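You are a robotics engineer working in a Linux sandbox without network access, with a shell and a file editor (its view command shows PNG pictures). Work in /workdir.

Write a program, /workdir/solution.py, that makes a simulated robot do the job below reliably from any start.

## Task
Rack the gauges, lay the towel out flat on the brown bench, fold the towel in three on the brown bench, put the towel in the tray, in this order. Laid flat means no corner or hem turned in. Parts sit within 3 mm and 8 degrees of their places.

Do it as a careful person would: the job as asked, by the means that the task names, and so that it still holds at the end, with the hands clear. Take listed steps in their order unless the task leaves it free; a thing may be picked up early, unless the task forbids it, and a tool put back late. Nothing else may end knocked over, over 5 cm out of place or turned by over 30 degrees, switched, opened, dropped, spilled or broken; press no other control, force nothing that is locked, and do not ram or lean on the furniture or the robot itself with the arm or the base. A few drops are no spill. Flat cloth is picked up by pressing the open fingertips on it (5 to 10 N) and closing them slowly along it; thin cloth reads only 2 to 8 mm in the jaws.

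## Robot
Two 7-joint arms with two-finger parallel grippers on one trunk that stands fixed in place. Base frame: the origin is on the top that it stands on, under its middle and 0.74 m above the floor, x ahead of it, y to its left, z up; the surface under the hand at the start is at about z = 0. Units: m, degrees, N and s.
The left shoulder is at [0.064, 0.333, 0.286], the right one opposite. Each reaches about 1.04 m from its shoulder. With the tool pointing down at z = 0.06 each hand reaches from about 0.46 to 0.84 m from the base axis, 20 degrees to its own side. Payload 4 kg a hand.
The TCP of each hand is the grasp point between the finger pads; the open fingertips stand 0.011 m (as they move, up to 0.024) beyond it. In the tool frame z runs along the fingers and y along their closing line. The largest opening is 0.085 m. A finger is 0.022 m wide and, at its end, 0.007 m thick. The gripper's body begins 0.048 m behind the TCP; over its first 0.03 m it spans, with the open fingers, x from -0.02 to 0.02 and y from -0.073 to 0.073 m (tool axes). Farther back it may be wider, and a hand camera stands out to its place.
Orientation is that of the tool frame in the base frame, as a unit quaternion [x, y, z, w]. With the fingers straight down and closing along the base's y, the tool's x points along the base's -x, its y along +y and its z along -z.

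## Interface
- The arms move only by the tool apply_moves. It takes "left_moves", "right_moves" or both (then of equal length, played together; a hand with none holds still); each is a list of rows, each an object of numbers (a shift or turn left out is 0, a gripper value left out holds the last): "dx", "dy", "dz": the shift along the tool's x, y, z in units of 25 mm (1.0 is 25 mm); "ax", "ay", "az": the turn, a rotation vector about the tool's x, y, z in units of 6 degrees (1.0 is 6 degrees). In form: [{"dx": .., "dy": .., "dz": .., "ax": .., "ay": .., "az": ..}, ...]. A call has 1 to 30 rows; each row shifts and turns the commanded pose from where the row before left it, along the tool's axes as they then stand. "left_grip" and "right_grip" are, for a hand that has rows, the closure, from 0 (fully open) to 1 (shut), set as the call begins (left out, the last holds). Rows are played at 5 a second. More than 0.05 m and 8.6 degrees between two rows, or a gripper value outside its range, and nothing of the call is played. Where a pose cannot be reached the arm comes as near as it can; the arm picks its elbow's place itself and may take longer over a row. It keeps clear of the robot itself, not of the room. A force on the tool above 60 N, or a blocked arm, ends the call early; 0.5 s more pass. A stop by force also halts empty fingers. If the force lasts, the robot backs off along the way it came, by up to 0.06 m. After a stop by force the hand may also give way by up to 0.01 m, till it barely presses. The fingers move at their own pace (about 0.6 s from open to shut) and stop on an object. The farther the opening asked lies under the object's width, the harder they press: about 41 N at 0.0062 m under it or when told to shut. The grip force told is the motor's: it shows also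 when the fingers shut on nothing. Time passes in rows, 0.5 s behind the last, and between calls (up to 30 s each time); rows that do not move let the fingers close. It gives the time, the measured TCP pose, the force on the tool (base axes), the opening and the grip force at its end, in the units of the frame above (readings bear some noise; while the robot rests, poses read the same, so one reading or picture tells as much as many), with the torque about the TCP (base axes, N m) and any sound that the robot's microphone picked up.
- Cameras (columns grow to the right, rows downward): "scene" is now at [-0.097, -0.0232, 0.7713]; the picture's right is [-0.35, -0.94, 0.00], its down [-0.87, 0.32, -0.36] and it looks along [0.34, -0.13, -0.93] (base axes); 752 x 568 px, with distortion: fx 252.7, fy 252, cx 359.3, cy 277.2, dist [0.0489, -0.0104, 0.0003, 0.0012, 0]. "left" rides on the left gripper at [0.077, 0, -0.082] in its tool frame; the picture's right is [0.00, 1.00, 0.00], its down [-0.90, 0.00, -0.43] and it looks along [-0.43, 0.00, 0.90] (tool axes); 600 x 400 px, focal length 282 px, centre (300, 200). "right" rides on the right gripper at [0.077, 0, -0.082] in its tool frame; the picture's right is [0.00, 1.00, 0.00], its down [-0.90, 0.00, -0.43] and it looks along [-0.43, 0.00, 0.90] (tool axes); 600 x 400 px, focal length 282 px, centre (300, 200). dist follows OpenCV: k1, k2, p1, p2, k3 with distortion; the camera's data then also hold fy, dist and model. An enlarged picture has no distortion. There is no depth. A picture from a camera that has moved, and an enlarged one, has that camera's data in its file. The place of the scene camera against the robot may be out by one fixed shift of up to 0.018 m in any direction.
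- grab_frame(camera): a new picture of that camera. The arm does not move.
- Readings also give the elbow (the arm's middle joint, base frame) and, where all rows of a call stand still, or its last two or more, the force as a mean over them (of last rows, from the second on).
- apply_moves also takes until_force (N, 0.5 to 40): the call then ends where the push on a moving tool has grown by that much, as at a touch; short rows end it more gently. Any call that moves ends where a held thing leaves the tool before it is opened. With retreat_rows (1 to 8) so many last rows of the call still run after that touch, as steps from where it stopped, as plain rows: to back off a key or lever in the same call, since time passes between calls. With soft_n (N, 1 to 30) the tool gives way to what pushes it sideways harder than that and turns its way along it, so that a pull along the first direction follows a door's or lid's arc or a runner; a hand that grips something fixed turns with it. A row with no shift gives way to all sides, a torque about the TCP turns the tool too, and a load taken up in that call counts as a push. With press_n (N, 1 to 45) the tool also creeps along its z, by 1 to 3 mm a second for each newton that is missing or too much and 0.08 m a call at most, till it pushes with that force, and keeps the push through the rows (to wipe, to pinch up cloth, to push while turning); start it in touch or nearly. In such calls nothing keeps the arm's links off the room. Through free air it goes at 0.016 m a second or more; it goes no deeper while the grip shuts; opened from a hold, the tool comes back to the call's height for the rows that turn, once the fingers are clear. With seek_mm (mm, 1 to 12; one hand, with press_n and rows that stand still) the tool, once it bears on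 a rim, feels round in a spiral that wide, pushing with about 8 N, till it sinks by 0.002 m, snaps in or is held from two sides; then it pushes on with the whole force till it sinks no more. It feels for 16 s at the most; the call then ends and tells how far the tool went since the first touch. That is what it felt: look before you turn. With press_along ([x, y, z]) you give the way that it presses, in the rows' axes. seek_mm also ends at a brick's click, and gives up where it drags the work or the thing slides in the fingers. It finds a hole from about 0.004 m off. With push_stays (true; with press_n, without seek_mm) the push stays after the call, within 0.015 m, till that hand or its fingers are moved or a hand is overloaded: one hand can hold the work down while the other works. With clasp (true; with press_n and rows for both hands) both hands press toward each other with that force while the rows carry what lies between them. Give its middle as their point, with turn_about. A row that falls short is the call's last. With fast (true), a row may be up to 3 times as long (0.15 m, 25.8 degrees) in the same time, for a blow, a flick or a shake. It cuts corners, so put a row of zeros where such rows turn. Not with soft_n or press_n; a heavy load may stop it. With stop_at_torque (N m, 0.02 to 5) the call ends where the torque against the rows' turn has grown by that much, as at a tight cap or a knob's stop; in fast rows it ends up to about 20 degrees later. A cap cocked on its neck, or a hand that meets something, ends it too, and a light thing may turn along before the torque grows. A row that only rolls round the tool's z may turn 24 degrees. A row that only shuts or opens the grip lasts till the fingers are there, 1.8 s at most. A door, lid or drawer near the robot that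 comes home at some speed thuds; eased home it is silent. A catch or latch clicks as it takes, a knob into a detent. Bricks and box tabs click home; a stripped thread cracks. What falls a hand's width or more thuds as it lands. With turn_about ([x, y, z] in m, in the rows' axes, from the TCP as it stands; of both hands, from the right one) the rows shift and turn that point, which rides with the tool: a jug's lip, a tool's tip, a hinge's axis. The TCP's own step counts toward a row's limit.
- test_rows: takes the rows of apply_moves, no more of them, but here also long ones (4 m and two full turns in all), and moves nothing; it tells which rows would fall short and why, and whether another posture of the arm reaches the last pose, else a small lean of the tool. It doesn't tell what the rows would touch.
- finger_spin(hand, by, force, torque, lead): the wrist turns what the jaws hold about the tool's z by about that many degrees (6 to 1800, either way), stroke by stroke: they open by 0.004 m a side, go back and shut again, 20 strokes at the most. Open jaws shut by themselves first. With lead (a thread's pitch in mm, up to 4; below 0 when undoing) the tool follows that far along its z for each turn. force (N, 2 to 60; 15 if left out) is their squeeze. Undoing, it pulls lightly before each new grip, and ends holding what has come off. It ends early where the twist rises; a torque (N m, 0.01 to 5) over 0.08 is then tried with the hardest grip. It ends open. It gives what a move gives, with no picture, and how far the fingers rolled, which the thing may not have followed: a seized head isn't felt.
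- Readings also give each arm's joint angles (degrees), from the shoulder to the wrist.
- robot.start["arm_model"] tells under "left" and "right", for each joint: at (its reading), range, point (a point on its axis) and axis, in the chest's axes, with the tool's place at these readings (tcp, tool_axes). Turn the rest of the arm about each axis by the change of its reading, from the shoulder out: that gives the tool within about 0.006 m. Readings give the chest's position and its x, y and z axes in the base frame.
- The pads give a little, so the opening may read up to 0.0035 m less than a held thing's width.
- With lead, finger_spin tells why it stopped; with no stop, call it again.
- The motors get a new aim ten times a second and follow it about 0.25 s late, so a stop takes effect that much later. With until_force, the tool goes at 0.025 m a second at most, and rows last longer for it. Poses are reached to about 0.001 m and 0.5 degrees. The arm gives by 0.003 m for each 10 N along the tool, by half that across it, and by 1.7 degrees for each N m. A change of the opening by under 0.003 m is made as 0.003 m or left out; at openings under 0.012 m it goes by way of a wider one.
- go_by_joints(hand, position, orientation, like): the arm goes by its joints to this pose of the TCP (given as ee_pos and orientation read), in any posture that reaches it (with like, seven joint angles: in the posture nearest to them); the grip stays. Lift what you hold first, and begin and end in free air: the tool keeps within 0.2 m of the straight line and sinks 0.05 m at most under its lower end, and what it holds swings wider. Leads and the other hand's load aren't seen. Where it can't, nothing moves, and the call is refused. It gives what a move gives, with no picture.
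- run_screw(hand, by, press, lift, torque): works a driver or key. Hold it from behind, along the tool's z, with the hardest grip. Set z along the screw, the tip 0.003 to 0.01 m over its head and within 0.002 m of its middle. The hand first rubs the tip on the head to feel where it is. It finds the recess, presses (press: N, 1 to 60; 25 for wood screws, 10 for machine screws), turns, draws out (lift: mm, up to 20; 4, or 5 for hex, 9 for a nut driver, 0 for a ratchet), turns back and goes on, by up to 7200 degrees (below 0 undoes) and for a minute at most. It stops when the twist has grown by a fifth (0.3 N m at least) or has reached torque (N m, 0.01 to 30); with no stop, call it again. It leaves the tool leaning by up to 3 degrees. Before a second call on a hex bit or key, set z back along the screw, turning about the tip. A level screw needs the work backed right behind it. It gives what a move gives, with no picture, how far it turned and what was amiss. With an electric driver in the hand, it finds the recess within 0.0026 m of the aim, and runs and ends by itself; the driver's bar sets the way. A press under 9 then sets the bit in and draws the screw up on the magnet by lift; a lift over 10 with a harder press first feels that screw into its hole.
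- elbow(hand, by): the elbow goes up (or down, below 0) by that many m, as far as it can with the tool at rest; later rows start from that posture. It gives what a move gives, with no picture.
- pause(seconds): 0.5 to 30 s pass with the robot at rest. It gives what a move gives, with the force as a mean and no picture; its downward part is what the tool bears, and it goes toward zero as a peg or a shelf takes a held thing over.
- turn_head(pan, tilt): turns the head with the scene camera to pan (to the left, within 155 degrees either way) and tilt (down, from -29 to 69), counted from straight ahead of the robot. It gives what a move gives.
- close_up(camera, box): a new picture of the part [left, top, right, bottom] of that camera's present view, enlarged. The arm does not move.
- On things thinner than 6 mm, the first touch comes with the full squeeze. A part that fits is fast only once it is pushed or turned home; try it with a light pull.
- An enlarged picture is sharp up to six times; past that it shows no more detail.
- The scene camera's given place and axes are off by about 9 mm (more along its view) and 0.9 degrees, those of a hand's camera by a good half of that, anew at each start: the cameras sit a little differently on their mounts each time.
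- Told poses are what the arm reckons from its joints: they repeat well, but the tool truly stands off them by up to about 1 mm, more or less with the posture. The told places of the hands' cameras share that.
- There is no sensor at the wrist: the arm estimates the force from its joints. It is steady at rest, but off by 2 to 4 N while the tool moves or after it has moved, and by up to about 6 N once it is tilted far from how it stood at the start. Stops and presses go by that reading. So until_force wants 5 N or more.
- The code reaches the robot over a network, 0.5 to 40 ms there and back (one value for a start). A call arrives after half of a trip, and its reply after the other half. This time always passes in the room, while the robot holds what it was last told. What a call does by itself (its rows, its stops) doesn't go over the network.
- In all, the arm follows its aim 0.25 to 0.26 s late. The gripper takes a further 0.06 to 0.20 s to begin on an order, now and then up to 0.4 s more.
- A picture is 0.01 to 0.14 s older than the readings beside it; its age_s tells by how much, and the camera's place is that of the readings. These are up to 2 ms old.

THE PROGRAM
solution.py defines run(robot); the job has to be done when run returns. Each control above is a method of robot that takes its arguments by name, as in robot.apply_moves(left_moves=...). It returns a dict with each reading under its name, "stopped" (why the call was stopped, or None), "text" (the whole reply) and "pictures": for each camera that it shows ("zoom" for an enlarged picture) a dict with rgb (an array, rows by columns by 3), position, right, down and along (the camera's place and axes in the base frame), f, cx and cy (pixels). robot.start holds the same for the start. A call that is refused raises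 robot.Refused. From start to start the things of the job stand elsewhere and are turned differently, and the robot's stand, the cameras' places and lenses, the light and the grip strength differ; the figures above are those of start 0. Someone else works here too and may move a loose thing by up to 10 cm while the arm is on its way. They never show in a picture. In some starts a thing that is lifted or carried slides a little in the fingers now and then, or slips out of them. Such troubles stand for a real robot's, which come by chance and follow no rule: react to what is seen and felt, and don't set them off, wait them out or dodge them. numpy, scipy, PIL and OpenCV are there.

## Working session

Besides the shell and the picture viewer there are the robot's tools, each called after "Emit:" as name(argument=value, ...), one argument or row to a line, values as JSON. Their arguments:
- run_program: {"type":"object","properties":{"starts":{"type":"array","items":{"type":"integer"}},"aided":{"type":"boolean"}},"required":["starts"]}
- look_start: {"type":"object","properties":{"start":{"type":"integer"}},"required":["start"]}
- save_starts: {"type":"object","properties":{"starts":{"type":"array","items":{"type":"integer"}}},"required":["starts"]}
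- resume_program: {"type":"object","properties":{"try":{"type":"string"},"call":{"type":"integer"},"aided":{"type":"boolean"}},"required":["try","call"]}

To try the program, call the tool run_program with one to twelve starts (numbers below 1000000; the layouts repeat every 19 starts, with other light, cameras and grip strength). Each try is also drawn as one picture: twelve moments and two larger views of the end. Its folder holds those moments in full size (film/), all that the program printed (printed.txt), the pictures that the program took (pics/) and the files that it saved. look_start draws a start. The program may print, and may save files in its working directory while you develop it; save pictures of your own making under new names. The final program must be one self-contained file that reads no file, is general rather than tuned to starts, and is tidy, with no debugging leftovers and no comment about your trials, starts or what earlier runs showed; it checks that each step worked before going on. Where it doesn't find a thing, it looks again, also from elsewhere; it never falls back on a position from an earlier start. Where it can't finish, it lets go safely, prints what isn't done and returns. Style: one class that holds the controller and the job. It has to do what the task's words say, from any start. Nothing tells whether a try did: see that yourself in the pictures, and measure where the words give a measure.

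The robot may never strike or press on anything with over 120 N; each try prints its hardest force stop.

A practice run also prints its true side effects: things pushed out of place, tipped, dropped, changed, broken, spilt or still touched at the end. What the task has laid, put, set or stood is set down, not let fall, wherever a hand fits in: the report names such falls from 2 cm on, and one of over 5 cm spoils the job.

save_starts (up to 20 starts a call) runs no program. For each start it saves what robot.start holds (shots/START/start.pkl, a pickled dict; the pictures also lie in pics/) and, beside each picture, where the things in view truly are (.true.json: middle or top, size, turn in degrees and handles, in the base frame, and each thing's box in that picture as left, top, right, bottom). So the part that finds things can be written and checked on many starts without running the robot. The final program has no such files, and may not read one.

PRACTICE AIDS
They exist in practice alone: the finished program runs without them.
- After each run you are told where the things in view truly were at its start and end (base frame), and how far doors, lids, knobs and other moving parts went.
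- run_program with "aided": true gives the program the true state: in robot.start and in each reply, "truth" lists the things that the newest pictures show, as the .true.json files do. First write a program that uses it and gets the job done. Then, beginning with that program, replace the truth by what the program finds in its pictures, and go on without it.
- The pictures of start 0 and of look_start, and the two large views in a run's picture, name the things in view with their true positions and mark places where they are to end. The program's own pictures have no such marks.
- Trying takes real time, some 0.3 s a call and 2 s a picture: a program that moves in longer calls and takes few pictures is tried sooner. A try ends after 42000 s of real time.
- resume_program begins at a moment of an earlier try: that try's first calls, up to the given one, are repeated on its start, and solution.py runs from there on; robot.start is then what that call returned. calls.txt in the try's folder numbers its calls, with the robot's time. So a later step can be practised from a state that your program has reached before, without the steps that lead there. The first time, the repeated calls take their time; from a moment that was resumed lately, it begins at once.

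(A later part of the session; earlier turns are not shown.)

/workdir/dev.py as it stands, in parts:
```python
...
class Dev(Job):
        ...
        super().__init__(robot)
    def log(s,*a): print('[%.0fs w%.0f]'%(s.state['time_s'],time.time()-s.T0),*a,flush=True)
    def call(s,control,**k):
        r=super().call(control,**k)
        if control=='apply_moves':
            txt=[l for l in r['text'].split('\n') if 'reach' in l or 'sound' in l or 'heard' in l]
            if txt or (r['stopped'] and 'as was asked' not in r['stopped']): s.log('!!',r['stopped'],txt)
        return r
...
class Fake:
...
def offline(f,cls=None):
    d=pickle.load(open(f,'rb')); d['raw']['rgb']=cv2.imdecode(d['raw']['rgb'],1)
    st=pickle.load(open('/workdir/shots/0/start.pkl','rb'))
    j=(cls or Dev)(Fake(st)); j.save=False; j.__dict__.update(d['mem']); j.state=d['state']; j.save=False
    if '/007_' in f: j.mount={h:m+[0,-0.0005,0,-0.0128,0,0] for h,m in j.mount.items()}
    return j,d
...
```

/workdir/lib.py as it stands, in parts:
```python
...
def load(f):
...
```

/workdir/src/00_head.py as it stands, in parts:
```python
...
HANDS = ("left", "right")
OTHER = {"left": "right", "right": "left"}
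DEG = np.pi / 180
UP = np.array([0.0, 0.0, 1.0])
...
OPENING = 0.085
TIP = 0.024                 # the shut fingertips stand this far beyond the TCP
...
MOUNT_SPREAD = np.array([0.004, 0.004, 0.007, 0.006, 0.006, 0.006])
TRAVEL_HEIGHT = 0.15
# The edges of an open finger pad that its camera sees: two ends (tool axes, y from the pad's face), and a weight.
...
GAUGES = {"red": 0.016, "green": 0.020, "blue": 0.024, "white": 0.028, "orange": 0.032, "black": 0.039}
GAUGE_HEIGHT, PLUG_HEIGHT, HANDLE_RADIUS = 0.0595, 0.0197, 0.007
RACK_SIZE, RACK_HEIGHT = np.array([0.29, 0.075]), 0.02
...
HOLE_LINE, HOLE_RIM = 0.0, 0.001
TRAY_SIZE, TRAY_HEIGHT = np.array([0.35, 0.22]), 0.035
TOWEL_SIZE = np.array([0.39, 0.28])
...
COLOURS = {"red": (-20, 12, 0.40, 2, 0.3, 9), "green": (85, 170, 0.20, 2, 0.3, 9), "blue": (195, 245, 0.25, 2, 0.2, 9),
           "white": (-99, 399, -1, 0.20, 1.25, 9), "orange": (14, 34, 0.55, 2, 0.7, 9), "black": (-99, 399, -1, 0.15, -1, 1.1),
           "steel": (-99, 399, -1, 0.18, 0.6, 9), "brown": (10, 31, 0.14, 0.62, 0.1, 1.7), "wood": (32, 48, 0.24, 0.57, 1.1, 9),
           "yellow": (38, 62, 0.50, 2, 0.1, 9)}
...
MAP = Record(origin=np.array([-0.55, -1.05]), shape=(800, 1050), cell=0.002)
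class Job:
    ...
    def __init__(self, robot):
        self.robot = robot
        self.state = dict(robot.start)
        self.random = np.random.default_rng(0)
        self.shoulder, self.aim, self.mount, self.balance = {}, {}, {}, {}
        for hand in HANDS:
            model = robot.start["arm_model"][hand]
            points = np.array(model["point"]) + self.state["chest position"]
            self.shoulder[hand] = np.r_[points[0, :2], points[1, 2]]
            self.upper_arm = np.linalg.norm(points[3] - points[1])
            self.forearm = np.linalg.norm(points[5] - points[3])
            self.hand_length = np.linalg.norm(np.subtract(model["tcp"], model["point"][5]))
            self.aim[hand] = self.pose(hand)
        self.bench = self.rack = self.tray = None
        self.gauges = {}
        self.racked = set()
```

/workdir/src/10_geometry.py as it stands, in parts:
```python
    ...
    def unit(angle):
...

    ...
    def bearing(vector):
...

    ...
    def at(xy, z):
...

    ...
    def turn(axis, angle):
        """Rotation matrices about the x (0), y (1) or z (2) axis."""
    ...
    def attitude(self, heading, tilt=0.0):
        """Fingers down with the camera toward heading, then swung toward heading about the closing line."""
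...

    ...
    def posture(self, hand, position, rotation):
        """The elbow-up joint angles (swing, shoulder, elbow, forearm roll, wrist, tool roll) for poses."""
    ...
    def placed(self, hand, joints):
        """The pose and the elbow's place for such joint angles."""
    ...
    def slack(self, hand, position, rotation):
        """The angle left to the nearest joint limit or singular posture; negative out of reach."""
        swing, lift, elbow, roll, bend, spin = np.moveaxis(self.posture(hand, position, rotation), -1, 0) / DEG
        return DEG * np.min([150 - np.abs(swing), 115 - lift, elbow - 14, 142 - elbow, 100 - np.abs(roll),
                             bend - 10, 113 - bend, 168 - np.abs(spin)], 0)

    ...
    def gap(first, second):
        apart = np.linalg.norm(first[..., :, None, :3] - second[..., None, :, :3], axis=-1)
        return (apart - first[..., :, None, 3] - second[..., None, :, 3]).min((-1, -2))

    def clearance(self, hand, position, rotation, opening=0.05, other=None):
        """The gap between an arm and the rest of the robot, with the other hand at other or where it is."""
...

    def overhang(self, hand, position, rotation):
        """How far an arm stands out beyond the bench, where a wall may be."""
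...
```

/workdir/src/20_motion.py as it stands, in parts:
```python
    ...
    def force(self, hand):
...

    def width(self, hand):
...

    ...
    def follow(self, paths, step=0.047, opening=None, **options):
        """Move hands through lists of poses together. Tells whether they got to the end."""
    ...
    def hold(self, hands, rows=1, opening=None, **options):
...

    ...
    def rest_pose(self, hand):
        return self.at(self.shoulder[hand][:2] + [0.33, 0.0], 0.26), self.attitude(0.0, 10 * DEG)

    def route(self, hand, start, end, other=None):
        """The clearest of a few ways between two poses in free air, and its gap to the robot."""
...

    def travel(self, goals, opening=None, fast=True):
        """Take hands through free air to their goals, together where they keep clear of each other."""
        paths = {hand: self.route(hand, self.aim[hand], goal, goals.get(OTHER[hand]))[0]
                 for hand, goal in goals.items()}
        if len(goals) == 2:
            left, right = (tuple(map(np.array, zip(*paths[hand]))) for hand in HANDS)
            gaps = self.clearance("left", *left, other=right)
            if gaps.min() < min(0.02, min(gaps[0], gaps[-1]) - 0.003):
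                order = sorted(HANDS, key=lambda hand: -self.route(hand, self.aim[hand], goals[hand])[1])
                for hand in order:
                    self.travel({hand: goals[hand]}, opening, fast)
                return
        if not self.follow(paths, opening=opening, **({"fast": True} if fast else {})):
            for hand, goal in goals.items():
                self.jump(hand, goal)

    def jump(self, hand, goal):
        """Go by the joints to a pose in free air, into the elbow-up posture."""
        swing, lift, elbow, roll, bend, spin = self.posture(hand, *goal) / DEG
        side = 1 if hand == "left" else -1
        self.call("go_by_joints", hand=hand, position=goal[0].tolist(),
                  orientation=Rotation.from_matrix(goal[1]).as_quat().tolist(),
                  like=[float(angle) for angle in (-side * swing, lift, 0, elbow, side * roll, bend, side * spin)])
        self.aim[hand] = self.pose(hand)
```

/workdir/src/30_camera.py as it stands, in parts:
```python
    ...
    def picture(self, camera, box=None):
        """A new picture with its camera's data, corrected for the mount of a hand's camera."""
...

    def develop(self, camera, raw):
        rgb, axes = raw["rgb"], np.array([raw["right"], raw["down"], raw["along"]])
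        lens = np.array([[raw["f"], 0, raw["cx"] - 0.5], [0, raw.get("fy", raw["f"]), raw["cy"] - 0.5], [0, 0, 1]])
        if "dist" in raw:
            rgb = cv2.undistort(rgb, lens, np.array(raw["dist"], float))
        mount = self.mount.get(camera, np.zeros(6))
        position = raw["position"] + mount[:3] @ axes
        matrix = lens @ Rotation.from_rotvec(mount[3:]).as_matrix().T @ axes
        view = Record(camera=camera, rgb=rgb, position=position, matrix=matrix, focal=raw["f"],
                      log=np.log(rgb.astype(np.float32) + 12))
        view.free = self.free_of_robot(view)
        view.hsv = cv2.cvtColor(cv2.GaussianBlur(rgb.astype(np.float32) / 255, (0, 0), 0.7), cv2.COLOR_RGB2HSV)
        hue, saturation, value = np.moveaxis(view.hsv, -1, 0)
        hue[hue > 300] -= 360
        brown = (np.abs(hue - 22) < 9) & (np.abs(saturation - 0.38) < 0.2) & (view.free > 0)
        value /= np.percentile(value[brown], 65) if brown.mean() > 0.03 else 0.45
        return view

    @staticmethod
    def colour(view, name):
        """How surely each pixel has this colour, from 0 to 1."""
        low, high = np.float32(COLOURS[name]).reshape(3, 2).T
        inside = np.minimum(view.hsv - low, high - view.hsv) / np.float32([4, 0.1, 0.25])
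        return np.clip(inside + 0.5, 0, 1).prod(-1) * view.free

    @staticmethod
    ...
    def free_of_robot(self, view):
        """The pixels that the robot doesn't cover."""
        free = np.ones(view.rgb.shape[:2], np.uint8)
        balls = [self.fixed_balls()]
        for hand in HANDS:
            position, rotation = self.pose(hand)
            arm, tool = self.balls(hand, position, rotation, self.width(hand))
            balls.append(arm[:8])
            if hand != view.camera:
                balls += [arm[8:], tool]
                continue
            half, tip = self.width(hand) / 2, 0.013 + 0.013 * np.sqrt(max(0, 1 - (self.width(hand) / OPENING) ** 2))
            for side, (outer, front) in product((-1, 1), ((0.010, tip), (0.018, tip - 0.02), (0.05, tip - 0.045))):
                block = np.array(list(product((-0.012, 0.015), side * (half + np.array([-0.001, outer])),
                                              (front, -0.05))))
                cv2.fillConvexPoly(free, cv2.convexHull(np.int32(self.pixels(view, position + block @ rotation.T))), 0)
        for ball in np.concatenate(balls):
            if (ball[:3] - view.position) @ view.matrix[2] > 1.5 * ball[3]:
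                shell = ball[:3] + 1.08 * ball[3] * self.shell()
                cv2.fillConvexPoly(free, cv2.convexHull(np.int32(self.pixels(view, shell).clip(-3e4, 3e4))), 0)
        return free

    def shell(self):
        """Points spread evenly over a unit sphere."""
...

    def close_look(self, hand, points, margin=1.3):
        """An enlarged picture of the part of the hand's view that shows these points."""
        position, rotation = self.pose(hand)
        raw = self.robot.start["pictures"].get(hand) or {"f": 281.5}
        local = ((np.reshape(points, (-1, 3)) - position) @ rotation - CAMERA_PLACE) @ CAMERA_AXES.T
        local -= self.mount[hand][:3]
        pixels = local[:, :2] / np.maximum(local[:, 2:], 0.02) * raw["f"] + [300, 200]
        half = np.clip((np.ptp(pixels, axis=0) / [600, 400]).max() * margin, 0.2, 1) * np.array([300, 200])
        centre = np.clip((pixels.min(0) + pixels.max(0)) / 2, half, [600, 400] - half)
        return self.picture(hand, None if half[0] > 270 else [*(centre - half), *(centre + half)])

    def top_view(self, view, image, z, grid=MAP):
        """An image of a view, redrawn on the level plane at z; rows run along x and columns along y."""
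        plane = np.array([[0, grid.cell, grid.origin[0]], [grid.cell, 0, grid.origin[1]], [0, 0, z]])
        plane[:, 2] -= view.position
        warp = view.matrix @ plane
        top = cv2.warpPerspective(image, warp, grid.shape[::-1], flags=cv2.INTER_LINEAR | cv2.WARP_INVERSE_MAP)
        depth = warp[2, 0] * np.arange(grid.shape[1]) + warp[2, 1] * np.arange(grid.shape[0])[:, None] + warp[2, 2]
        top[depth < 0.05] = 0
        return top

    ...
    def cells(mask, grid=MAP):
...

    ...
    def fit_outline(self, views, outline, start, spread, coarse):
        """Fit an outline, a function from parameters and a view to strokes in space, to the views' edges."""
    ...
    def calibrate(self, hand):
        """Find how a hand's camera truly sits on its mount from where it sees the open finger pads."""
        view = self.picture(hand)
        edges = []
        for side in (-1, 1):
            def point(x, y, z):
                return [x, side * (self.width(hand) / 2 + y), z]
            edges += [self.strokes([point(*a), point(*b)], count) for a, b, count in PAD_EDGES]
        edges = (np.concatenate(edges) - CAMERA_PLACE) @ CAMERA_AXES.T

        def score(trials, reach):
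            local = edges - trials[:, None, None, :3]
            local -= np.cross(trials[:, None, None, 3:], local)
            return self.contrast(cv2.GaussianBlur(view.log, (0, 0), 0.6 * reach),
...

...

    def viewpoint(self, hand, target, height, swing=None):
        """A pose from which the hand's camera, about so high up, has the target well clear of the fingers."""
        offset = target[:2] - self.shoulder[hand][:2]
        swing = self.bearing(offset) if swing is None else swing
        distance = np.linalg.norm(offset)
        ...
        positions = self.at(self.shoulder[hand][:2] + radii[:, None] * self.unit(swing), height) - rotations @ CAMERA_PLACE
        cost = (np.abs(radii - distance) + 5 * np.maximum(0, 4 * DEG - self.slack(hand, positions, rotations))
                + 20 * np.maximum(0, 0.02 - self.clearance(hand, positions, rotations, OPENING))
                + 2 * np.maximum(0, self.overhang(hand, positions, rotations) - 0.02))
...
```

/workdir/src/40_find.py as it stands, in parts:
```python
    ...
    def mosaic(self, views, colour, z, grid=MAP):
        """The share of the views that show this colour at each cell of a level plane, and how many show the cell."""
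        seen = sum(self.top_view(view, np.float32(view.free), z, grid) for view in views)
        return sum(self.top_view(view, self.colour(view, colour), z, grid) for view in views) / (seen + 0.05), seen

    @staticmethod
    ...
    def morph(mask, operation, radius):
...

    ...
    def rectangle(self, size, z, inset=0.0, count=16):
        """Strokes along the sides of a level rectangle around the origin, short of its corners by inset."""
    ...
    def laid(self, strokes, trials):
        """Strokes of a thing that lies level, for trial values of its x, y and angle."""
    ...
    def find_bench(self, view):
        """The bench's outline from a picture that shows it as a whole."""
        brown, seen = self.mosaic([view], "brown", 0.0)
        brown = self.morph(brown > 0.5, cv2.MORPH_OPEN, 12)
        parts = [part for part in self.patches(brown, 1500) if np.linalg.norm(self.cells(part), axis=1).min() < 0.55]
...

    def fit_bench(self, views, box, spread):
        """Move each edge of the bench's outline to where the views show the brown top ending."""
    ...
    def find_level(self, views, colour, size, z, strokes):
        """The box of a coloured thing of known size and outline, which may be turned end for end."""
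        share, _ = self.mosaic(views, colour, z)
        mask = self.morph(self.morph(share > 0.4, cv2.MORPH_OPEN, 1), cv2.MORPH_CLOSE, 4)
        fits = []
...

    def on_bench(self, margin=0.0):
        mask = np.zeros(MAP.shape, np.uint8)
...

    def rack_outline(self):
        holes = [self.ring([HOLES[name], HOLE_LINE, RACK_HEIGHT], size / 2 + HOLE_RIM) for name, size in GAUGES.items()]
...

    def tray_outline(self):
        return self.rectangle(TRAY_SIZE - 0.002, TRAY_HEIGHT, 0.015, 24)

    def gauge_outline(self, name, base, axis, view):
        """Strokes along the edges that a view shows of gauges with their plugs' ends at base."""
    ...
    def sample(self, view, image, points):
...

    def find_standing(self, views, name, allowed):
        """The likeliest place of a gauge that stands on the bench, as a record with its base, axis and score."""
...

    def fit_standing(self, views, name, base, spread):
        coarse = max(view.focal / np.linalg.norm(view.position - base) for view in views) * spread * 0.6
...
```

View /workdir/v/sheet.png

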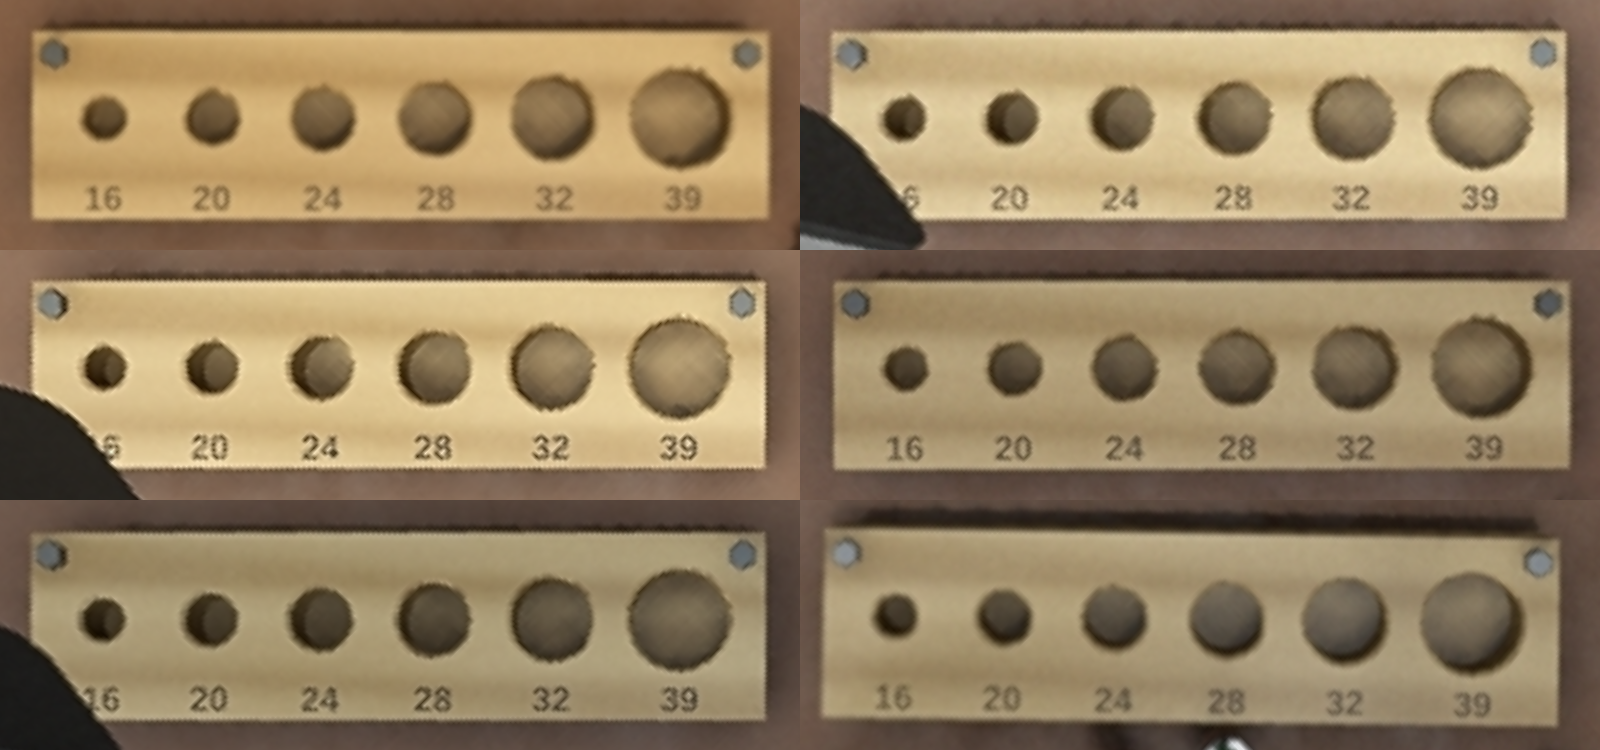

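```bash
cd /workdir && python3 - <<'E'
import re
s=open('src/00_head.py').read()
s=re.sub(r'RACK_SIZE, RACK_HEIGHT = .*\nHOLES = .*\nHOLE_LINE.*\n','''RACK_SIZE, RACK_HEIGHT = np.array([0.294, 0.075]), 0.02
HOLES = {"red": -0.1183, "green": -0.0753, "blue": -0.0313, "white": 0.0137, "orange": 0.0607, "black": 0.1117}
HOLE_LINE, HOLE_RIM, HOLE_FLOOR = 0.0025, 0.0008, 0.004
''',s)
s=s.replace('TRAVEL_HEIGHT = 0.15','TRAVEL_HEIGHT = 0.14')
s=s.replace("self.bench = self.rack = self.tray = None","self.bench = self.rack = self.tray = None\n        self.heap = np.zeros((0, 2))")
open('src/00_head.py','w').write(s)

s=open('src/10_geometry.py').read()
s=s.replace("150 - np.abs(swing), 115 - lift,","150 - np.abs(swing), lift, 115 - lift,")
s+='''
    def strain(self, hand, position, rotation, opening, obstacles, other=None):
        """The cost of poses: it grows near joint limits, the robot, things and the bench's edge, and is over 50 in them."""
        tool = self.balls(hand, position, rotation, opening)[1]
        large = tool[..., tool.reshape(-1, *tool.shape[-2:])[0, :, 3] > 0.015, :]
        margins = np.array([self.slack(hand, position, rotation) / (8 * DEG),
                            self.clearance(hand, position, rotation, opening, other) / 0.025,
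                            self.gap(tool, obstacles) / 0.012, (large[..., 2] - large[..., 3]).min(-1) / 0.008])
        return ((np.maximum(0, 1 - margins) ** 2).sum(0) + 50 * (margins.min(0) < 0)
                + 40 * np.maximum(0, self.overhang(hand, position, rotation)))
'''
s=s.replace('''        apart = np.linalg.norm(first[..., :, None, :3] - second[..., None, :, :3], axis=-1)
        return (apart - first''','''        a, b = first[..., :3], second[..., :3]
        squares = (a * a).sum(-1)[..., :, None] + (b * b).sum(-1)[..., None, :] - 2 * a @ np.swapaxes(b, -1, -2)
        return (np.sqrt(np.abs(squares)) - first''')
open('src/10_geometry.py','w').write(s)

s=open('src/20_motion.py').read()
s=s.replace("[0.33, 0.0], 0.26), self.attitude(0.0, 10 * DEG)","[0.35, 0.0], 0.25), self.attitude(0.0)")
a=s.index('    def travel('); b=s.index('    def jump(')
s=s[:a]+'''    def travel(self, goals, opening=None, fast=True):
        """Take hands through free air to their goals, together where they keep clear of each other."""
        paths = {hand: self.route(hand, self.aim[hand], goal, goals.get(OTHER[hand]))[0]
                 for hand, goal in goals.items()}
        if len(goals) == 2:
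            left, right = (tuple(map(np.array, zip(*paths[hand]))) for hand in HANDS)
            gaps = self.clearance("left", *left, other=right)
            if gaps.min() < min(0.02, min(gaps[0], gaps[-1]) - 0.003):
                order = sorted(HANDS, key=lambda hand: -self.route(hand, self.aim[hand], goals[hand])[1])
                return all(self.travel({hand: goals[hand]}, opening, fast) for hand in order)
        if self.follow(paths, opening=opening, **({"fast": True} if fast else {})):
            return True
        return not self.state["stopped"] and all(self.jump(hand, goal) for hand, goal in goals.items())

    def rise(self, hands, height=TRAVEL_HEIGHT, **options):
        """Lift hands straight up to at least this height."""
        paths = {hand: [(self.at(self.aim[hand][0], height), self.aim[hand][1])]
                 for hand in hands if self.aim[hand][0][2] < height - 0.005}
        return not paths or self.follow(paths, **options)

    def rest(self, hands, opening=None):
        """Take hands out of the way."""
        away = [hand for hand in hands if np.linalg.norm(self.aim[hand][0] - self.rest_pose(hand)[0]) > 0.01]
        self.rise(away, TRAVEL_HEIGHT - 0.03)
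        return not away or self.travel({hand: self.rest_pose(hand) for hand in away}, opening)

'''+s[b:]
a=s.index('        self.call("go_by_joints"')
s=s[:a]+'''        like = [float(angle) for angle in (-side * swing, lift, 0, elbow, side * roll, bend, side * spin)]
        try:
            self.call("go_by_joints", hand=hand, position=goal[0].tolist(), like=like,
                      orientation=Rotation.from_matrix(goal[1]).as_quat().tolist())
        except self.robot.Refused:
            return False
        arrived = np.linalg.norm(self.pose(hand)[0] - goal[0]) < 0.005
        self.aim[hand] = goal if arrived else self.pose(hand)
        return arrived
'''
open('src/20_motion.py','w').write(s)

s=open('src/30_camera.py').read()
s=s.replace('''log=np.log(rgb.astype(np.float32) + 12))''','''log=np.log(rgb.astype(np.float32) + 12), colours={})''')
s=s.replace('''        low, high = np.float32(COLOURS[name]).reshape(3, 2).T
        inside = np.minimum(view.hsv - low, high - view.hsv) / np.float32([4, 0.1, 0.25])
        return np.clip(inside + 0.5, 0, 1).prod(-1) * view.free
''','''        if name not in view.colours:
            low, high = np.float32(COLOURS[name]).reshape(3, 2).T
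            inside = np.minimum(view.hsv - low, high - view.hsv) / np.float32([4, 0.1, 0.25])
            view.colours[name] = np.clip(inside + 0.5, 0, 1).prod(-1) * view.free
        return view.colours[name]
''')
s=s.replace('''        """The pixels that the robot doesn't cover."""
        free = np.ones(view.rgb.shape[:2], np.uint8)
''','''        """The pixels that look downward and that the robot doesn't cover."""
        rows, columns = np.indices(view.rgb.shape[:2])
        rays = np.dstack([columns, rows, np.ones_like(rows)]) @ np.linalg.inv(view.matrix).T
        free = np.uint8(rays[..., 2] < -0.3 * np.linalg.norm(rays, axis=-1))
''')
a=s.index('        warp = view.matrix @ plane'); b=s.index('    @staticmethod\n    def cells')
s=s[:a]+'''        return cv2.warpPerspective(image, view.matrix @ plane, grid.shape[::-1], flags=cv2.INTER_LINEAR | cv2.WARP_INVERSE_MAP)

    @staticmethod
    def grid_around(centre, reach, cell=MAP.cell):
        return Record(origin=centre[:2] - reach, shape=(int(2 * reach / cell) + 1,) * 2, cell=cell)

'''+s[b:]
s=s.replace("    def top_view(self, view,","    @staticmethod\n    def top_view(view,")
s=s.replace("4 * DEG - self.slack","7 * DEG - self.slack")
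s=s.replace('''        raw = self.robot.start["pictures"].get(hand) or {"f": 281.5}
''','').replace('''* raw["f"] + [300, 200]''','''* self.focal[hand] + [300, 200]''')
s=s.replace('''        view = self.picture(hand)
        edges = []''','''        view = self.picture(hand)
        self.focal[hand] = view.focal
        edges = []''')
open('src/30_camera.py','w').write(s)
s=open('src/00_head.py').read()
s=s.replace("self.mount, self.balance = {}","self.mount, self.focal = {}")
open('src/00_head.py','w').write(s)

s=open('src/40_find.py').read()
a=s.index('    def find_standing'); b=s.index('    def fit_standing')
s=s[:a]+'''    def find_standing(self, views, name, grid):
        """Fits of a standing gauge at the places where the views agree on the colour of its handle."""
        share = np.mean([self.mosaic(views, name, z, grid) for z in (0.037, 0.056)], 0)
        votes = cv2.GaussianBlur(share, (0, 0), 1.5) - cv2.GaussianBlur(share, (0, 0), 7)
        if name in ("white", "black"):
            steel = self.mosaic(views, "steel", PLUG_HEIGHT, grid)
            votes += 0.5 * (cv2.GaussianBlur(steel, (0, 0), 4) - cv2.GaussianBlur(steel, (0, 0), 12))
        peaks = (votes == cv2.dilate(votes, np.ones((9, 9)))) & (votes > 0.08) & self.on_bench(grid)
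        for place in self.cells(peaks, grid)[np.argsort(-votes[peaks])[:5]]:
            near = [view for view in views if self.sample(view, view.free, self.at(place, np.array([0.02, 0.05]))).all()]
            if near:
                yield self.fit_standing(near[:3], name, self.at(place, 0.0), 0.004)

    def find_gauge(self, views, name, grid=MAP):
        """The gauge as a record with the end of its plug (base) and its axis, or None."""
        others = [gauge.base for other, gauge in self.gauges.items() if other in self.racked]
        found = [gauge for gauge in self.find_standing(views, name, grid)
                 if gauge.score > 0.15 and all(np.linalg.norm(gauge.base - other) > 0.02 for other in others)]
        return max(found, key=lambda gauge: gauge.score, default=None)

'''+s[b:]
s=s.replace('''each cell of a level plane, and how many show the cell."""
        seen = sum(self.top_view(view, np.float32(view.free), z, grid) for view in views)
        return sum(self.top_view(view, self.colour(view, colour), z, grid) for view in views) / (seen + 0.05), seen
''','''each cell of a level plane."""
        total = sum(self.top_view(view, np.dstack([self.colour(view, colour), np.float32(view.free)]), z, grid)
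                    for view in views)
        return total[..., 0] / (total[..., 1] + 0.05)
''')
s=s.replace('''        brown, seen = self.mosaic([view], "brown", 0.0)
        brown = self.morph(brown > 0.5,''','''        brown = self.morph(self.mosaic([view], "brown", 0.0) > 0.5,''')
s=s.replace("share, _ = self.mosaic(views, colour, z)","share = self.mosaic(views, colour, z)")
a=s.index('    def on_bench'); b=s.index('    def rack_outline')
s=s[:a]+'''    def on_bench(self, grid=MAP):
        corners = (self.corners(self.bench) - grid.origin)[:, ::-1] / grid.cell
        return cv2.fillConvexPoly(np.zeros(grid.shape, np.uint8), np.int32(corners), 1) > 0

'''+s[b:]
s=s.replace("TRAY_SIZE - 0.002, TRAY_HEIGHT","TRAY_SIZE, TRAY_HEIGHT")
s+='''
    def look_round(self, swings, height=0.42):
        """Pictures of the bench from above, with the arms swung to each of these angles where there is room."""
        views = []
        self.rise(HANDS, TRAVEL_HEIGHT - 0.03)
        for swing in swings:
            goals = {hand: self.viewpoint(hand, self.shoulder[hand][:2] + 0.32 * self.unit(swing * DEG), height,
                                          other=self.rest_pose(OTHER[hand])) for hand in HANDS}
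            usable = [hand for hand in HANDS if self.overhang(hand, *goals[hand]) < 0.04]
            goals = {hand: goals[hand] if hand in usable else self.rest_pose(hand) for hand in HANDS}
            if usable and self.travel(goals, OPENING):
                self.hold(usable)
                views += [self.picture(hand) for hand in usable]
        return views

    def get_ready(self):
        """Bring the hands round, check their cameras and find the bench."""
        for hand in HANDS * 2:
            if hand not in self.mount and self.jump(hand, self.rest_pose(hand)):
                self.calibrate(hand)
        self.require(len(self.mount) == 2, "a hand can't be brought over the bench")
        for pan in (0, -40, 40):
            self.call("turn_head", pan=pan, tilt=69)
            self.bench = self.find_bench(self.picture("scene"))
            if self.bench:
                return
        self.require(False, "the bench isn't in sight")

    def survey(self):
        """Find the rack, the tray and the gauges, looking from more places while something is missing."""
        views = []
        for swings, height in (((0, -50, 50), 0.42), ((25, 70, -25, -70), 0.34)):
            views += self.look_round(swings, height)
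            self.bench = self.fit_bench(views, self.bench, 0.025)
            self.rack = self.rack or self.find_level(views, "wood", RACK_SIZE, RACK_HEIGHT, self.rack_outline())
            self.tray = self.find_level(views, "blue", TRAY_SIZE, TRAY_HEIGHT, self.tray_outline())
            yellow = self.morph(self.mosaic(views, "yellow", 0.035) > 0.5, cv2.MORPH_OPEN, 2)
            self.heap = self.cells(yellow & (np.indices(MAP.shape) % 5 == 0).all(0))
            for name in set(GAUGES) - set(self.gauges):
                if gauge := self.find_gauge(views, name):
                    self.gauges[name] = gauge
            if self.rack and self.tray and len(self.gauges) == len(GAUGES):
                break
        self.require(self.rack, "the rack isn't in sight")
'''
open('src/40_find.py','w').write(s)
s=open('src/30_camera.py').read()
s=s.replace("def viewpoint(self, hand, target, height, swing=None):","def viewpoint(self, hand, target, height, other=None):")
s=s.replace("swing = self.bearing(offset) if swing is None else swing","swing = self.bearing(offset)")
s=s.replace("self.clearance(hand, positions, rotations, OPENING))","self.clearance(hand, positions, rotations, OPENING, other))")
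open('src/30_camera.py','w').write(s)
E
cat > src/50_gauges.py <<'E'

    # ------------------------------------------------------------------ racking the gauges

    def hole(self, name):
        """Where the end of a racked gauge's plug belongs."""
        return self.at(self.rack.centre, HOLE_FLOOR) + self.turn(2, self.rack.angle) @ [HOLES[name], HOLE_LINE, 0]

    def obstacles(self, without=None):
        """Balls that cover the rack, the tray's rim and the gauges."""
        balls = [[*(gauge.base + along * gauge.axis), radius] for name, gauge in self.gauges.items() if name != without
                 for along, radius in ((0.006, GAUGES[name] / 2), (0.025, 0.008), (0.039, 0.008), (0.053, 0.008))]
        for box, z, radius, count in ((self.rack, 0.0, 0.02, 12), (self.tray, TRAY_HEIGHT - 0.007, 0.007, 24)):
            if box and without is not box:
                rim = self.laid(self.rectangle(box.size - 1.4 * radius, z, count=count), np.array([[*box.centre, box.angle]]))
                balls += [[*point, radius] for point in rim[0, :, 0]]
        return np.array(balls)

    def grips(self, gauge):
        """Poses in which the fingers can shut on a gauge's handle, one row of headings for each tilt."""
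        if gauge.axis[2] > 0.8:
            headings, tilts = np.meshgrid(np.arange(0, 360, 15) * DEG, np.array([0, 12, -12, 24, -24, 36, 46, 56]) * DEG)
            return np.broadcast_to(gauge.base + 0.053 * gauge.axis, tilts.shape + (3,)), self.attitude(headings, tilts)
        tilts = np.array([[30], [40], [50], [60], [-30], [-40]]) * DEG
        rotations = self.attitude(self.bearing(gauge.axis) + np.pi * (tilts > 0), tilts)
        corner = TIP * rotations[..., 2] - 0.011 * np.sign(tilts)[..., None] * rotations[..., 0]
        return self.at(gauge.base + 0.042 * gauge.axis, 0.002) - corner, rotations

    def hover(self, position):
        return self.at(position, np.maximum(position[..., 2] + 0.05, TRAVEL_HEIGHT))

    def grip_cost(self, hand, name, positions, rotations, opening):
        obstacles, other = self.obstacles(name), self.rest_pose(OTHER[hand])
        return (self.strain(hand, positions, rotations, opening, obstacles, other)
                + 0.5 * self.strain(hand, self.hover(positions), rotations, opening, obstacles, other))

    def plan_placing(self, hand, name, pose, gauge, goal):
        """The cost and the best pose for standing a gauge on goal, which the hand holds as it does at pose."""
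        base, axis = (gauge.base - pose[0]) @ pose[1], gauge.axis @ pose[1]
        tilt = np.arctan2(axis[0], -axis[2])
        rotations = self.attitude(np.arange(0, 360, 15) * DEG, tilt)
        positions = goal - rotations @ base
        way = np.abs(self.posture(hand, positions, rotations) - self.posture(hand, *pose)).max(-1)
        cost = self.grip_cost(hand, name, positions, rotations, 0.032) + 0.25 * way + 1.5 * abs(tilt)
        return cost.min(), (positions[cost.argmin()], rotations[cost.argmin()])

    def plan_carry(self, name, gauge, goal):
        """The cost, the hand and its best pose for taking a gauge that is to stand on goal."""
        plans, (positions, rotations) = [], self.grips(gauge)
        for hand in HANDS:
            cost = self.grip_cost(hand, name, positions, rotations, 0.038)
            cost += 0.15 * np.abs(self.posture(hand, positions, rotations) - self.posture(hand, *self.aim[hand])).max(-1)
            for side in (-1, 1):
                fingers = positions + side * 0.022 * rotations[..., 1]
                cost += 0.15 * (np.linalg.norm(fingers[..., None, :2] - self.heap, axis=-1) < 0.016).sum(-1)
            for row, column in enumerate(cost.argmin(1)):
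                pose = positions[row, column], rotations[row, column]
                plans.append((cost[row, column] + self.plan_placing(hand, name, pose, gauge, goal)[0], hand, pose))
        return min(plans, key=lambda plan: plan[0])

    def check_gauge(self, hand, name):
        """Look where a gauge is now, first as a whole and then closely."""
        gauge = self.find_gauge([self.picture(hand)], name, self.grid_around(self.gauges[name].base, 0.14))
        if gauge:
            ends = gauge.base + np.array([[0], [GAUGE_HEIGHT]]) * gauge.axis
            view = self.close_look(hand, ends[:, None] + 0.025 * self.shell())
            gauge = self.fit_standing([view], name, gauge.base, 0.002)
        return gauge if gauge and gauge.score > 0.15 else None

    def take_gauge(self, name, goal):
        """Grip a gauge and lift it. Gives the hand that holds it, or None."""
        expected = self.gauges[name]
        cost, hand, (position, rotation) = self.plan_carry(name, expected, goal)
        self.note("take", name, hand, round(cost, 1), self.posture(hand, position, rotation) / DEG, np.arcsin(rotation[2, 0]) / DEG)
        self.rest([OTHER[hand]])
        self.rise([hand])
        if not self.travel({hand: (self.hover(position), rotation)}, 0.038):
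            return None
        self.hold([hand])
        gauge = self.check_gauge(hand, name)
        self.note("seen", gauge)
        if not gauge:
            del self.gauges[name]
            return None
        self.gauges[name] = gauge
        if np.linalg.norm(gauge.base - expected.base) > 0.012 or gauge.axis @ expected.axis < 0.98:
            return None
        position = position + gauge.base - expected.base
        self.follow({hand: [(position + 0.05 * UP, rotation)]})
        if self.follow({hand: [(position, rotation)]}, until_force=8):
            self.hold([hand], opening=0.0)
            self.note("gripped", self.width(hand), self.force(hand), self.state[hand + "_grasp_force"])
            if abs(self.width(hand) - 2 * HANDLE_RADIUS) < 0.005:
                self.held = (gauge.base - position) @ rotation, gauge.axis @ rotation
                return hand if self.rise([hand]) else None
            self.hold([hand], opening=0.038)
        self.rise([hand])
        return None

    def in_hand(self, hand):
        position, rotation = self.aim[hand]
        return Record(base=position + rotation @ self.held[0], axis=rotation @ self.held[1])

    def measure_held(self, hand, name, view):
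        """Fit the gauge between the fingers, where it may have slid or swung. Tells whether it is there."""
        position, rotation = self.pose(hand)
        middle = self.held[0] + 0.04 * self.held[1]

        def held(trials):
            axis = np.stack([np.sin(trials[:, 2]), 0 * trials[:, 2], -np.cos(trials[:, 2])], -1)
            return np.stack([trials[:, 0], 0 * trials[:, 0], trials[:, 1]], -1) - 0.04 * axis, axis

        def outline(trials, view):
            base, axis = held(trials)
            return self.gauge_outline(name, position + base @ rotation.T, axis @ rotation.T, view)

        start = [middle[0], middle[2], np.arctan2(self.held[1][0], -self.held[1][2])]
        fit, score = self.fit_outline([view], outline, start, [0.002, 0.004, 0.05], 8)
        self.note("held", np.array(start), fit, round(score, 2))
        return score > 0.45

    def sight_hole(self, hand, name):
        """Measure the rack anew around a gauge's hole, and the gauge in the fingers, from one picture."""
        gauge = self.in_hand(hand)
        view = self.close_look(hand, np.array([self.hole(name), gauge.base, gauge.base + 0.04 * gauge.axis])[:, None]
                               + 0.035 * self.shell(), 1.0)
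        outline = self.rack_outline() - [HOLES[name], HOLE_LINE, 0]
        fit, score = self.fit_outline([view], lambda trials, _: self.laid(outline, trials),
                                      [*self.hole(name)[:2], self.rack.angle], [0.003, 0.003, 0.01], 8)
        self.note("hole", fit[:2] - self.hole(name)[:2], round(score, 2))
        return self.at(fit, HOLE_FLOOR) if self.measure_held(hand, name, view) else None

    def seat_gauge(self, hand, name):
        """Put the held gauge into its hole and let go. Tells whether it went down to the floor."""
        _, (position, rotation) = self.plan_placing(hand, name, self.aim[hand], self.in_hand(hand), self.hole(name))
        if not self.travel({hand: (self.hover(position), rotation)}, fast=False):
            return False
        self.hold([hand])
        hole = self.sight_hole(hand, name)
        if hole is None:
            return False
        position = hole - rotation @ self.held[0]
        self.follow({hand: [(position + 0.065 * UP, rotation), (position + 0.024 * UP, rotation)]})
        self.follow({hand: [(position - 0.004 * UP, rotation)]}, until_force=10)
        self.note("down", self.pose(hand)[0] - position, self.force(hand), self.state["stopped"])
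        if self.pose(hand)[0][2] - position[2] > 0.005:
            reply = self.hold([hand], 2, press_n=12, seek_mm=5, press_along=(-UP @ rotation).tolist())
            self.note("seek", self.pose(hand)[0] - position, self.force(hand), self.state["text"][:300])
        if self.pose(hand)[0][2] - position[2] > 0.005:
            self.rise([hand])
            return False
        self.hold([hand], opening=0.032)
        self.rise([hand])
        self.gauges[name] = Record(base=self.hole(name), axis=UP)
        return True

    def rack_gauges(self):
        for _ in range(30):
            left = [name for name in GAUGES if name not in self.racked]
            if not left:
                return
            if not any(name in self.gauges for name in left):
                self.survey()
            left = [name for name in left if name in self.gauges]
            self.require(left, "a gauge isn't in sight")
            name = max(left, key=lambda name: np.linalg.norm(self.heap - self.gauges[name].base[:2], axis=1).min(initial=1))
            hand = self.take_gauge(name, self.hole(name))
            if hand and any(self.seat_gauge(hand, name) for _ in range(3)):
                self.racked.add(name)
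                self.close_look(hand, self.hole(name) + 0.03 * UP + 0.04 * self.shell())

    @staticmethod
    def require(condition, reason):
        if not condition:
            raise RuntimeError(reason)

    def note(self, *words):
        pass
E
python3 - <<'E'
s=open('/workdir/dev.py').read()
s=s.replace("    def log(s,*a): print('[%.0fs w%.0f]'%(s.state['time_s'],time.time()-s.T0),*a,flush=True)","""    def log(s,*a):
        print('[%.0fs w%.0f c%d v%d]'%(s.state['time_s'],time.time()-s.T0,s.ncall,s.k),*a,flush=True,file=open('log.txt','a') if s.save else sys.stdout)
    note=log""")
s=s.replace("        r=super().call(control,**k)\n","""        s.ncall+=1
        try: r=super().call(control,**k)
        except s.robot.Refused as e: s.log('!! refused',control,e); raise
        for h in HANDS:
            if h+'_moves' in k:
                e=np.linalg.norm(s.placed(h,s.posture(h,*s.pose(h)))[2]-s.state[h+'_elbow'])
                if e>0.04: s.log('elbow off',h,round(e,3),s.state[h+'_joint angles'])
""")
s=s.replace("if '/007_' in f: j.mount","j.focal={h:281.5 for h in HANDS}\n    if '/007_' in f: j.mount")
open('/workdir/dev.py','w').write(s)
E
./build.sh; cat > t_plan.py <<'E'
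from dev import *
import glob,json
for s in range(19):
    st=pickle.load(open(f'shots/{s}/start.pkl','rb')); j=Dev(Fake(st)); j.save=False
    T={}
    for f in glob.glob(f'shots/{s}/**/*.true.json',recursive=True):
        d=json.load(open(f))
        for t in (d if isinstance(d,list) else d.get('things') or list(d.values())[0]): T.setdefault(t['name'],t)
    b=T['brown bench']; j.bench=Record(centre=np.array(b['top'][:2]),size=np.array(b['size'])+.02,angle=b['yaw']*DEG)
    t=T['blue tray']; j.tray=Record(centre=np.array(t['centre'][:2]),size=np.array(t['size'][:2]),angle=t['yaw']*DEG)
    j.rack=pickle.load(open('v/rack%d.pkl'%(s if s in(10,16) else 0 if s in(0,6,7,9) else 3 if s in(3,15,17) else 1),'rb'))
    j.gauges={n:Record(base=j.at(T[n+' plug gauge']['centre'],0.),axis=UP) for n in GAUGES if n+' plug gauge' in T}
    j.aim={h:j.rest_pose(h) for h in HANDS}; o=[]; t0=time.time()
    for n in list(j.gauges):
        c,h,p=j.plan_carry(n,j.gauges[n],j.hole(n)); o.append('%s %s %.1f t%d'%(n[:3],h[0],c,round(np.arcsin(p[1][2,0])/DEG))); j.gauges[n]=Record(base=j.hole(n),axis=UP)
    print(s,' | '.join(o),round(time.time()-t0,1))
E
python3 t_plan.py
```

```text
0 red r 0.2 t0 | gre r 0.2 t0 | blu r 0.6 t-12 | whi r 0.6 t-12 | ora r 0.6 t-12 | bla r 0.8 t-24 0.9Traceback (most recent call last):
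  File "/workdir/t_plan.py", line 10, in <module>
    t=T['blue tray']; j.tray=Record(centre=np.array(t['centre'][:2]),size=np.array(t['size'][:2]),angle=t['yaw']*DEG)
      ~^^^^^^^^^^^^^
KeyError: 'blue tray'
```

```bash
cd /workdir && sed -i "s/    t=T\['blue tray'\]; j.tray=/    t=T.get('blue tray'); j.tray=t and /" t_plan.py && python3 t_plan.py
```

```text
0 red r 0.2 t0 | gre r 0.2 t0 | blu r 0.6 t-12 | whi r 0.6 t-12 | ora r 0.6 t-12 | bla r 0.8 t-24 0.9
1 red r 0.8 t-24 | gre r 0.9 t-24 | blu l 0.3 t0 | whi l 0.6 t0 | ora r 0.7 t-12 | bla l 0.3 t0 0.6
2 red l 0.5 t12 | gre r 0.9 t-24 | blu l 0.2 t0 | whi l 0.3 t0 | ora r 0.6 t-12 | bla l 0.2 t0 0.7
3 red l 0.4 t0 | gre l 0.3 t0 | blu l 0.4 t0 | whi l 0.3 t0 | ora l 0.2 t0 | bla r 0.4 t0 1.0
4 red l 0.7 t-12 | gre r 0.9 t-24 | blu l 0.3 t0 | whi r 0.8 t-24 | ora r 0.6 t-12 | bla l 0.2 t0 0.7
5 red l 0.4 t0 | gre l 0.5 t12 | blu l 0.3 t0 | whi l 0.3 t0 | ora r 0.6 t-12 | bla l 0.3 t0 1.0
6 red r 0.4 t0 | gre r 0.7 t0 | blu r 0.3 t0 | whi r 0.5 t-12 | ora r 0.7 t-12 | bla r 0.8 t-24 1.0
7 red r 0.3 t0 | gre r 0.6 t-12 | blu r 0.3 t0 | whi r 0.6 t-12 | ora r 0.5 t-12 | bla r 0.8 t-24 0.9
8 red l 0.3 t0 | gre r 1.0 t-24 | blu r 0.9 t-24 | whi l 0.2 t0 | ora r 0.7 t-12 | bla l 0.2 t0 0.6
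9 red r 0.9 t-24 | gre r 0.3 t0 | blu r 0.4 t0 | whi r 0.6 t-12 | ora r 0.6 t-12 | bla r 0.8 t-24 0.9
10 red l 78.6 t-24 | gre l 1.3 t-24 | blu l 0.9 t-24 | whi l 1.2 t-24 | ora l 0.7 t-12 | bla l 0.3 t0 0.7
11 red r 0.8 t-24 | gre r 1.0 t-24 | blu l 0.3 t0 | whi l 0.2 t0 | ora l 0.2 t0 | bla l 0.4 t0 0.7
12 red l 0.3 t0 | gre l 0.4 t0 | blu r 0.8 t-24 | whi l 0.3 t0 | ora r 0.6 t-12 | bla r 0.6 t-12 0.8
13 red l 0.6 t12 | gre r 1.0 t-24 | blu r 0.9 t-24 | whi l 0.2 t0 | ora l 0.2 t0 | bla l 0.3 t0 0.7
14 red r 0.8 t-24 | gre l 0.2 t0 | blu l 0.7 t0 | whi l 1.0 t-24 | ora l 0.2 t0 | bla r 0.6 t0 1.0
15 red l 0.3 t0 | gre l 0.3 t0 | blu l 0.2 t0 | whi r 0.5 t-12 | ora l 0.2 t0 | bla r 0.2 t0 1.0
16 red r 0.3 t0 | gre r 0.4 t0 | blu r 0.4 t0 | whi l 0.3 t0 | ora r 0.7 t-12 | bla l 0.3 t0 0.9
17 red l 0.6 t12 | gre l 0.2 t0 | blu l 0.7 t-12 | whi l 0.3 t0 | ora r 0.6 t-12 | bla r 0.6 t-12 0.9
18 red r 0.8 t-24 | gre l 0.3 t0 | blu l 0.5 t12 | whi l 0.2 t0 | ora r 0.5 t-12 | bla l 0.2 t0 0.7
```

```bash
cd /workdir && cat > t_plan2.py <<'E'
from dev import *
import glob
fs=sorted(glob.glob(f'runs/007_start10/v*.pkl')); j,d=offline(fs[-1]); T={}
for f in fs:
    for t in pickle.load(open(f,'rb'))['state']['truth']: T.setdefault(t['name'],t)
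j.rack=pickle.load(open('v/rack10.pkl','rb')); j.heap=np.zeros((0,2))
j.gauges={n:Record(base=j.at(T[n+' plug gauge']['centre'],0.),axis=UP) for n in GAUGES}
print({n:g.base[:2] for n,g in j.gauges.items()},j.hole('red'),j.bench)
hd,tl=np.meshgrid(np.arange(0,360,7.5)*DEG,np.array([0,12,24,36,46,56,-12,-24,-30,-36,-42])*DEG); R=j.attitude(hd,tl)
for h in HANDS:
  for what,P in(('pick',j.gauges['red'].base),('place',j.hole('red'))):
    P=np.broadcast_to(P+0.053*UP,hd.shape+(3,)); c=j.grip_cost(h,'red',P,R,0.035); k=c.argmin(1); print(h,what,c.min(1).round(1),k*7.5)
    if what=='place':
        i=np.arange(len(k)); o=j.rest_pose(OTHER[h])
        print('   slack',(j.slack(h,P,R)[i,k]/DEG).round(),'clear',j.clearance(h,P,R,.035,o)[i,k].round(3),'over',j.overhang(h,P,R)[i,k].round(2))
E
python3 t_plan2.py; python3 t_view.py runs/007_start10 1-6 3
```

```text
{'red': array([ 0.184, -0.146]), 'green': array([ 0.285, -0.311]), 'blue': array([ 0.327, -0.215]), 'white': array([ 0.192, -0.402]), 'orange': array([ 0.182, -0.291]), 'black': array([ 0.266, -0.191])} [-0.0143 -0.2728  0.004 ] namespace(centre=array([0.265, 0.131]), size=array([1.38, 0.73]), angle=0.7853981633974483)
left pick [0. 0. 0. 0. 0. 0. 0. 0. 0. 0. 0.] [ 82.5   0.   22.5 165.  180.  187.5  75.    0.    0.    0.    0. ]
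left place [79.8 77.9 78.1 78.3 79.  78.2 77.9 76.9  2.2 62.5 78.3] [ 22.5 247.5 240.  232.5 225.  337.5  67.5  67.5  67.5  67.5  45. ]
   slack [ 48.  27.  11.  13.   3.  28.  10.   7.   1. -19.  10.] clear [-0.02  -0.011 -0.009 -0.008 -0.009 -0.008 -0.011 -0.003  0.001  0.005 -0.011] over [-0.06 -0.06 -0.06 -0.07 -0.07 -0.04 -0.06 -0.06 -0.06 -0.06 -0.07]
right pick [52.7  0.2  0.2 51.4 52.5 35.8  0.1  0.   0.   0.   0. ] [ 82.5 195.  307.5 172.5 292.5 120.   60.    0.    0.    0.    0. ]
right place [204.9  94.2  87.8  83.4  82.6  82.8  87.6  78.9  51.6   0.4   0. ] [ 22.5 255.  262.5 247.5 232.5 247.5 142.5 142.5 142.5 142.5 142.5]
   slack [-80. -21. -11.  -8.  -5.  -9. -16.  -6.  -2.   3.   7.] clear [-0.021 -0.012 -0.021 -0.01  -0.008  0.009 -0.002  0.018  0.028  0.028  0.027] over [-0.15 -0.12 -0.14 -0.16 -0.16 -0.17 -0.14 -0.14 -0.13 -0.13 -0.13]
```

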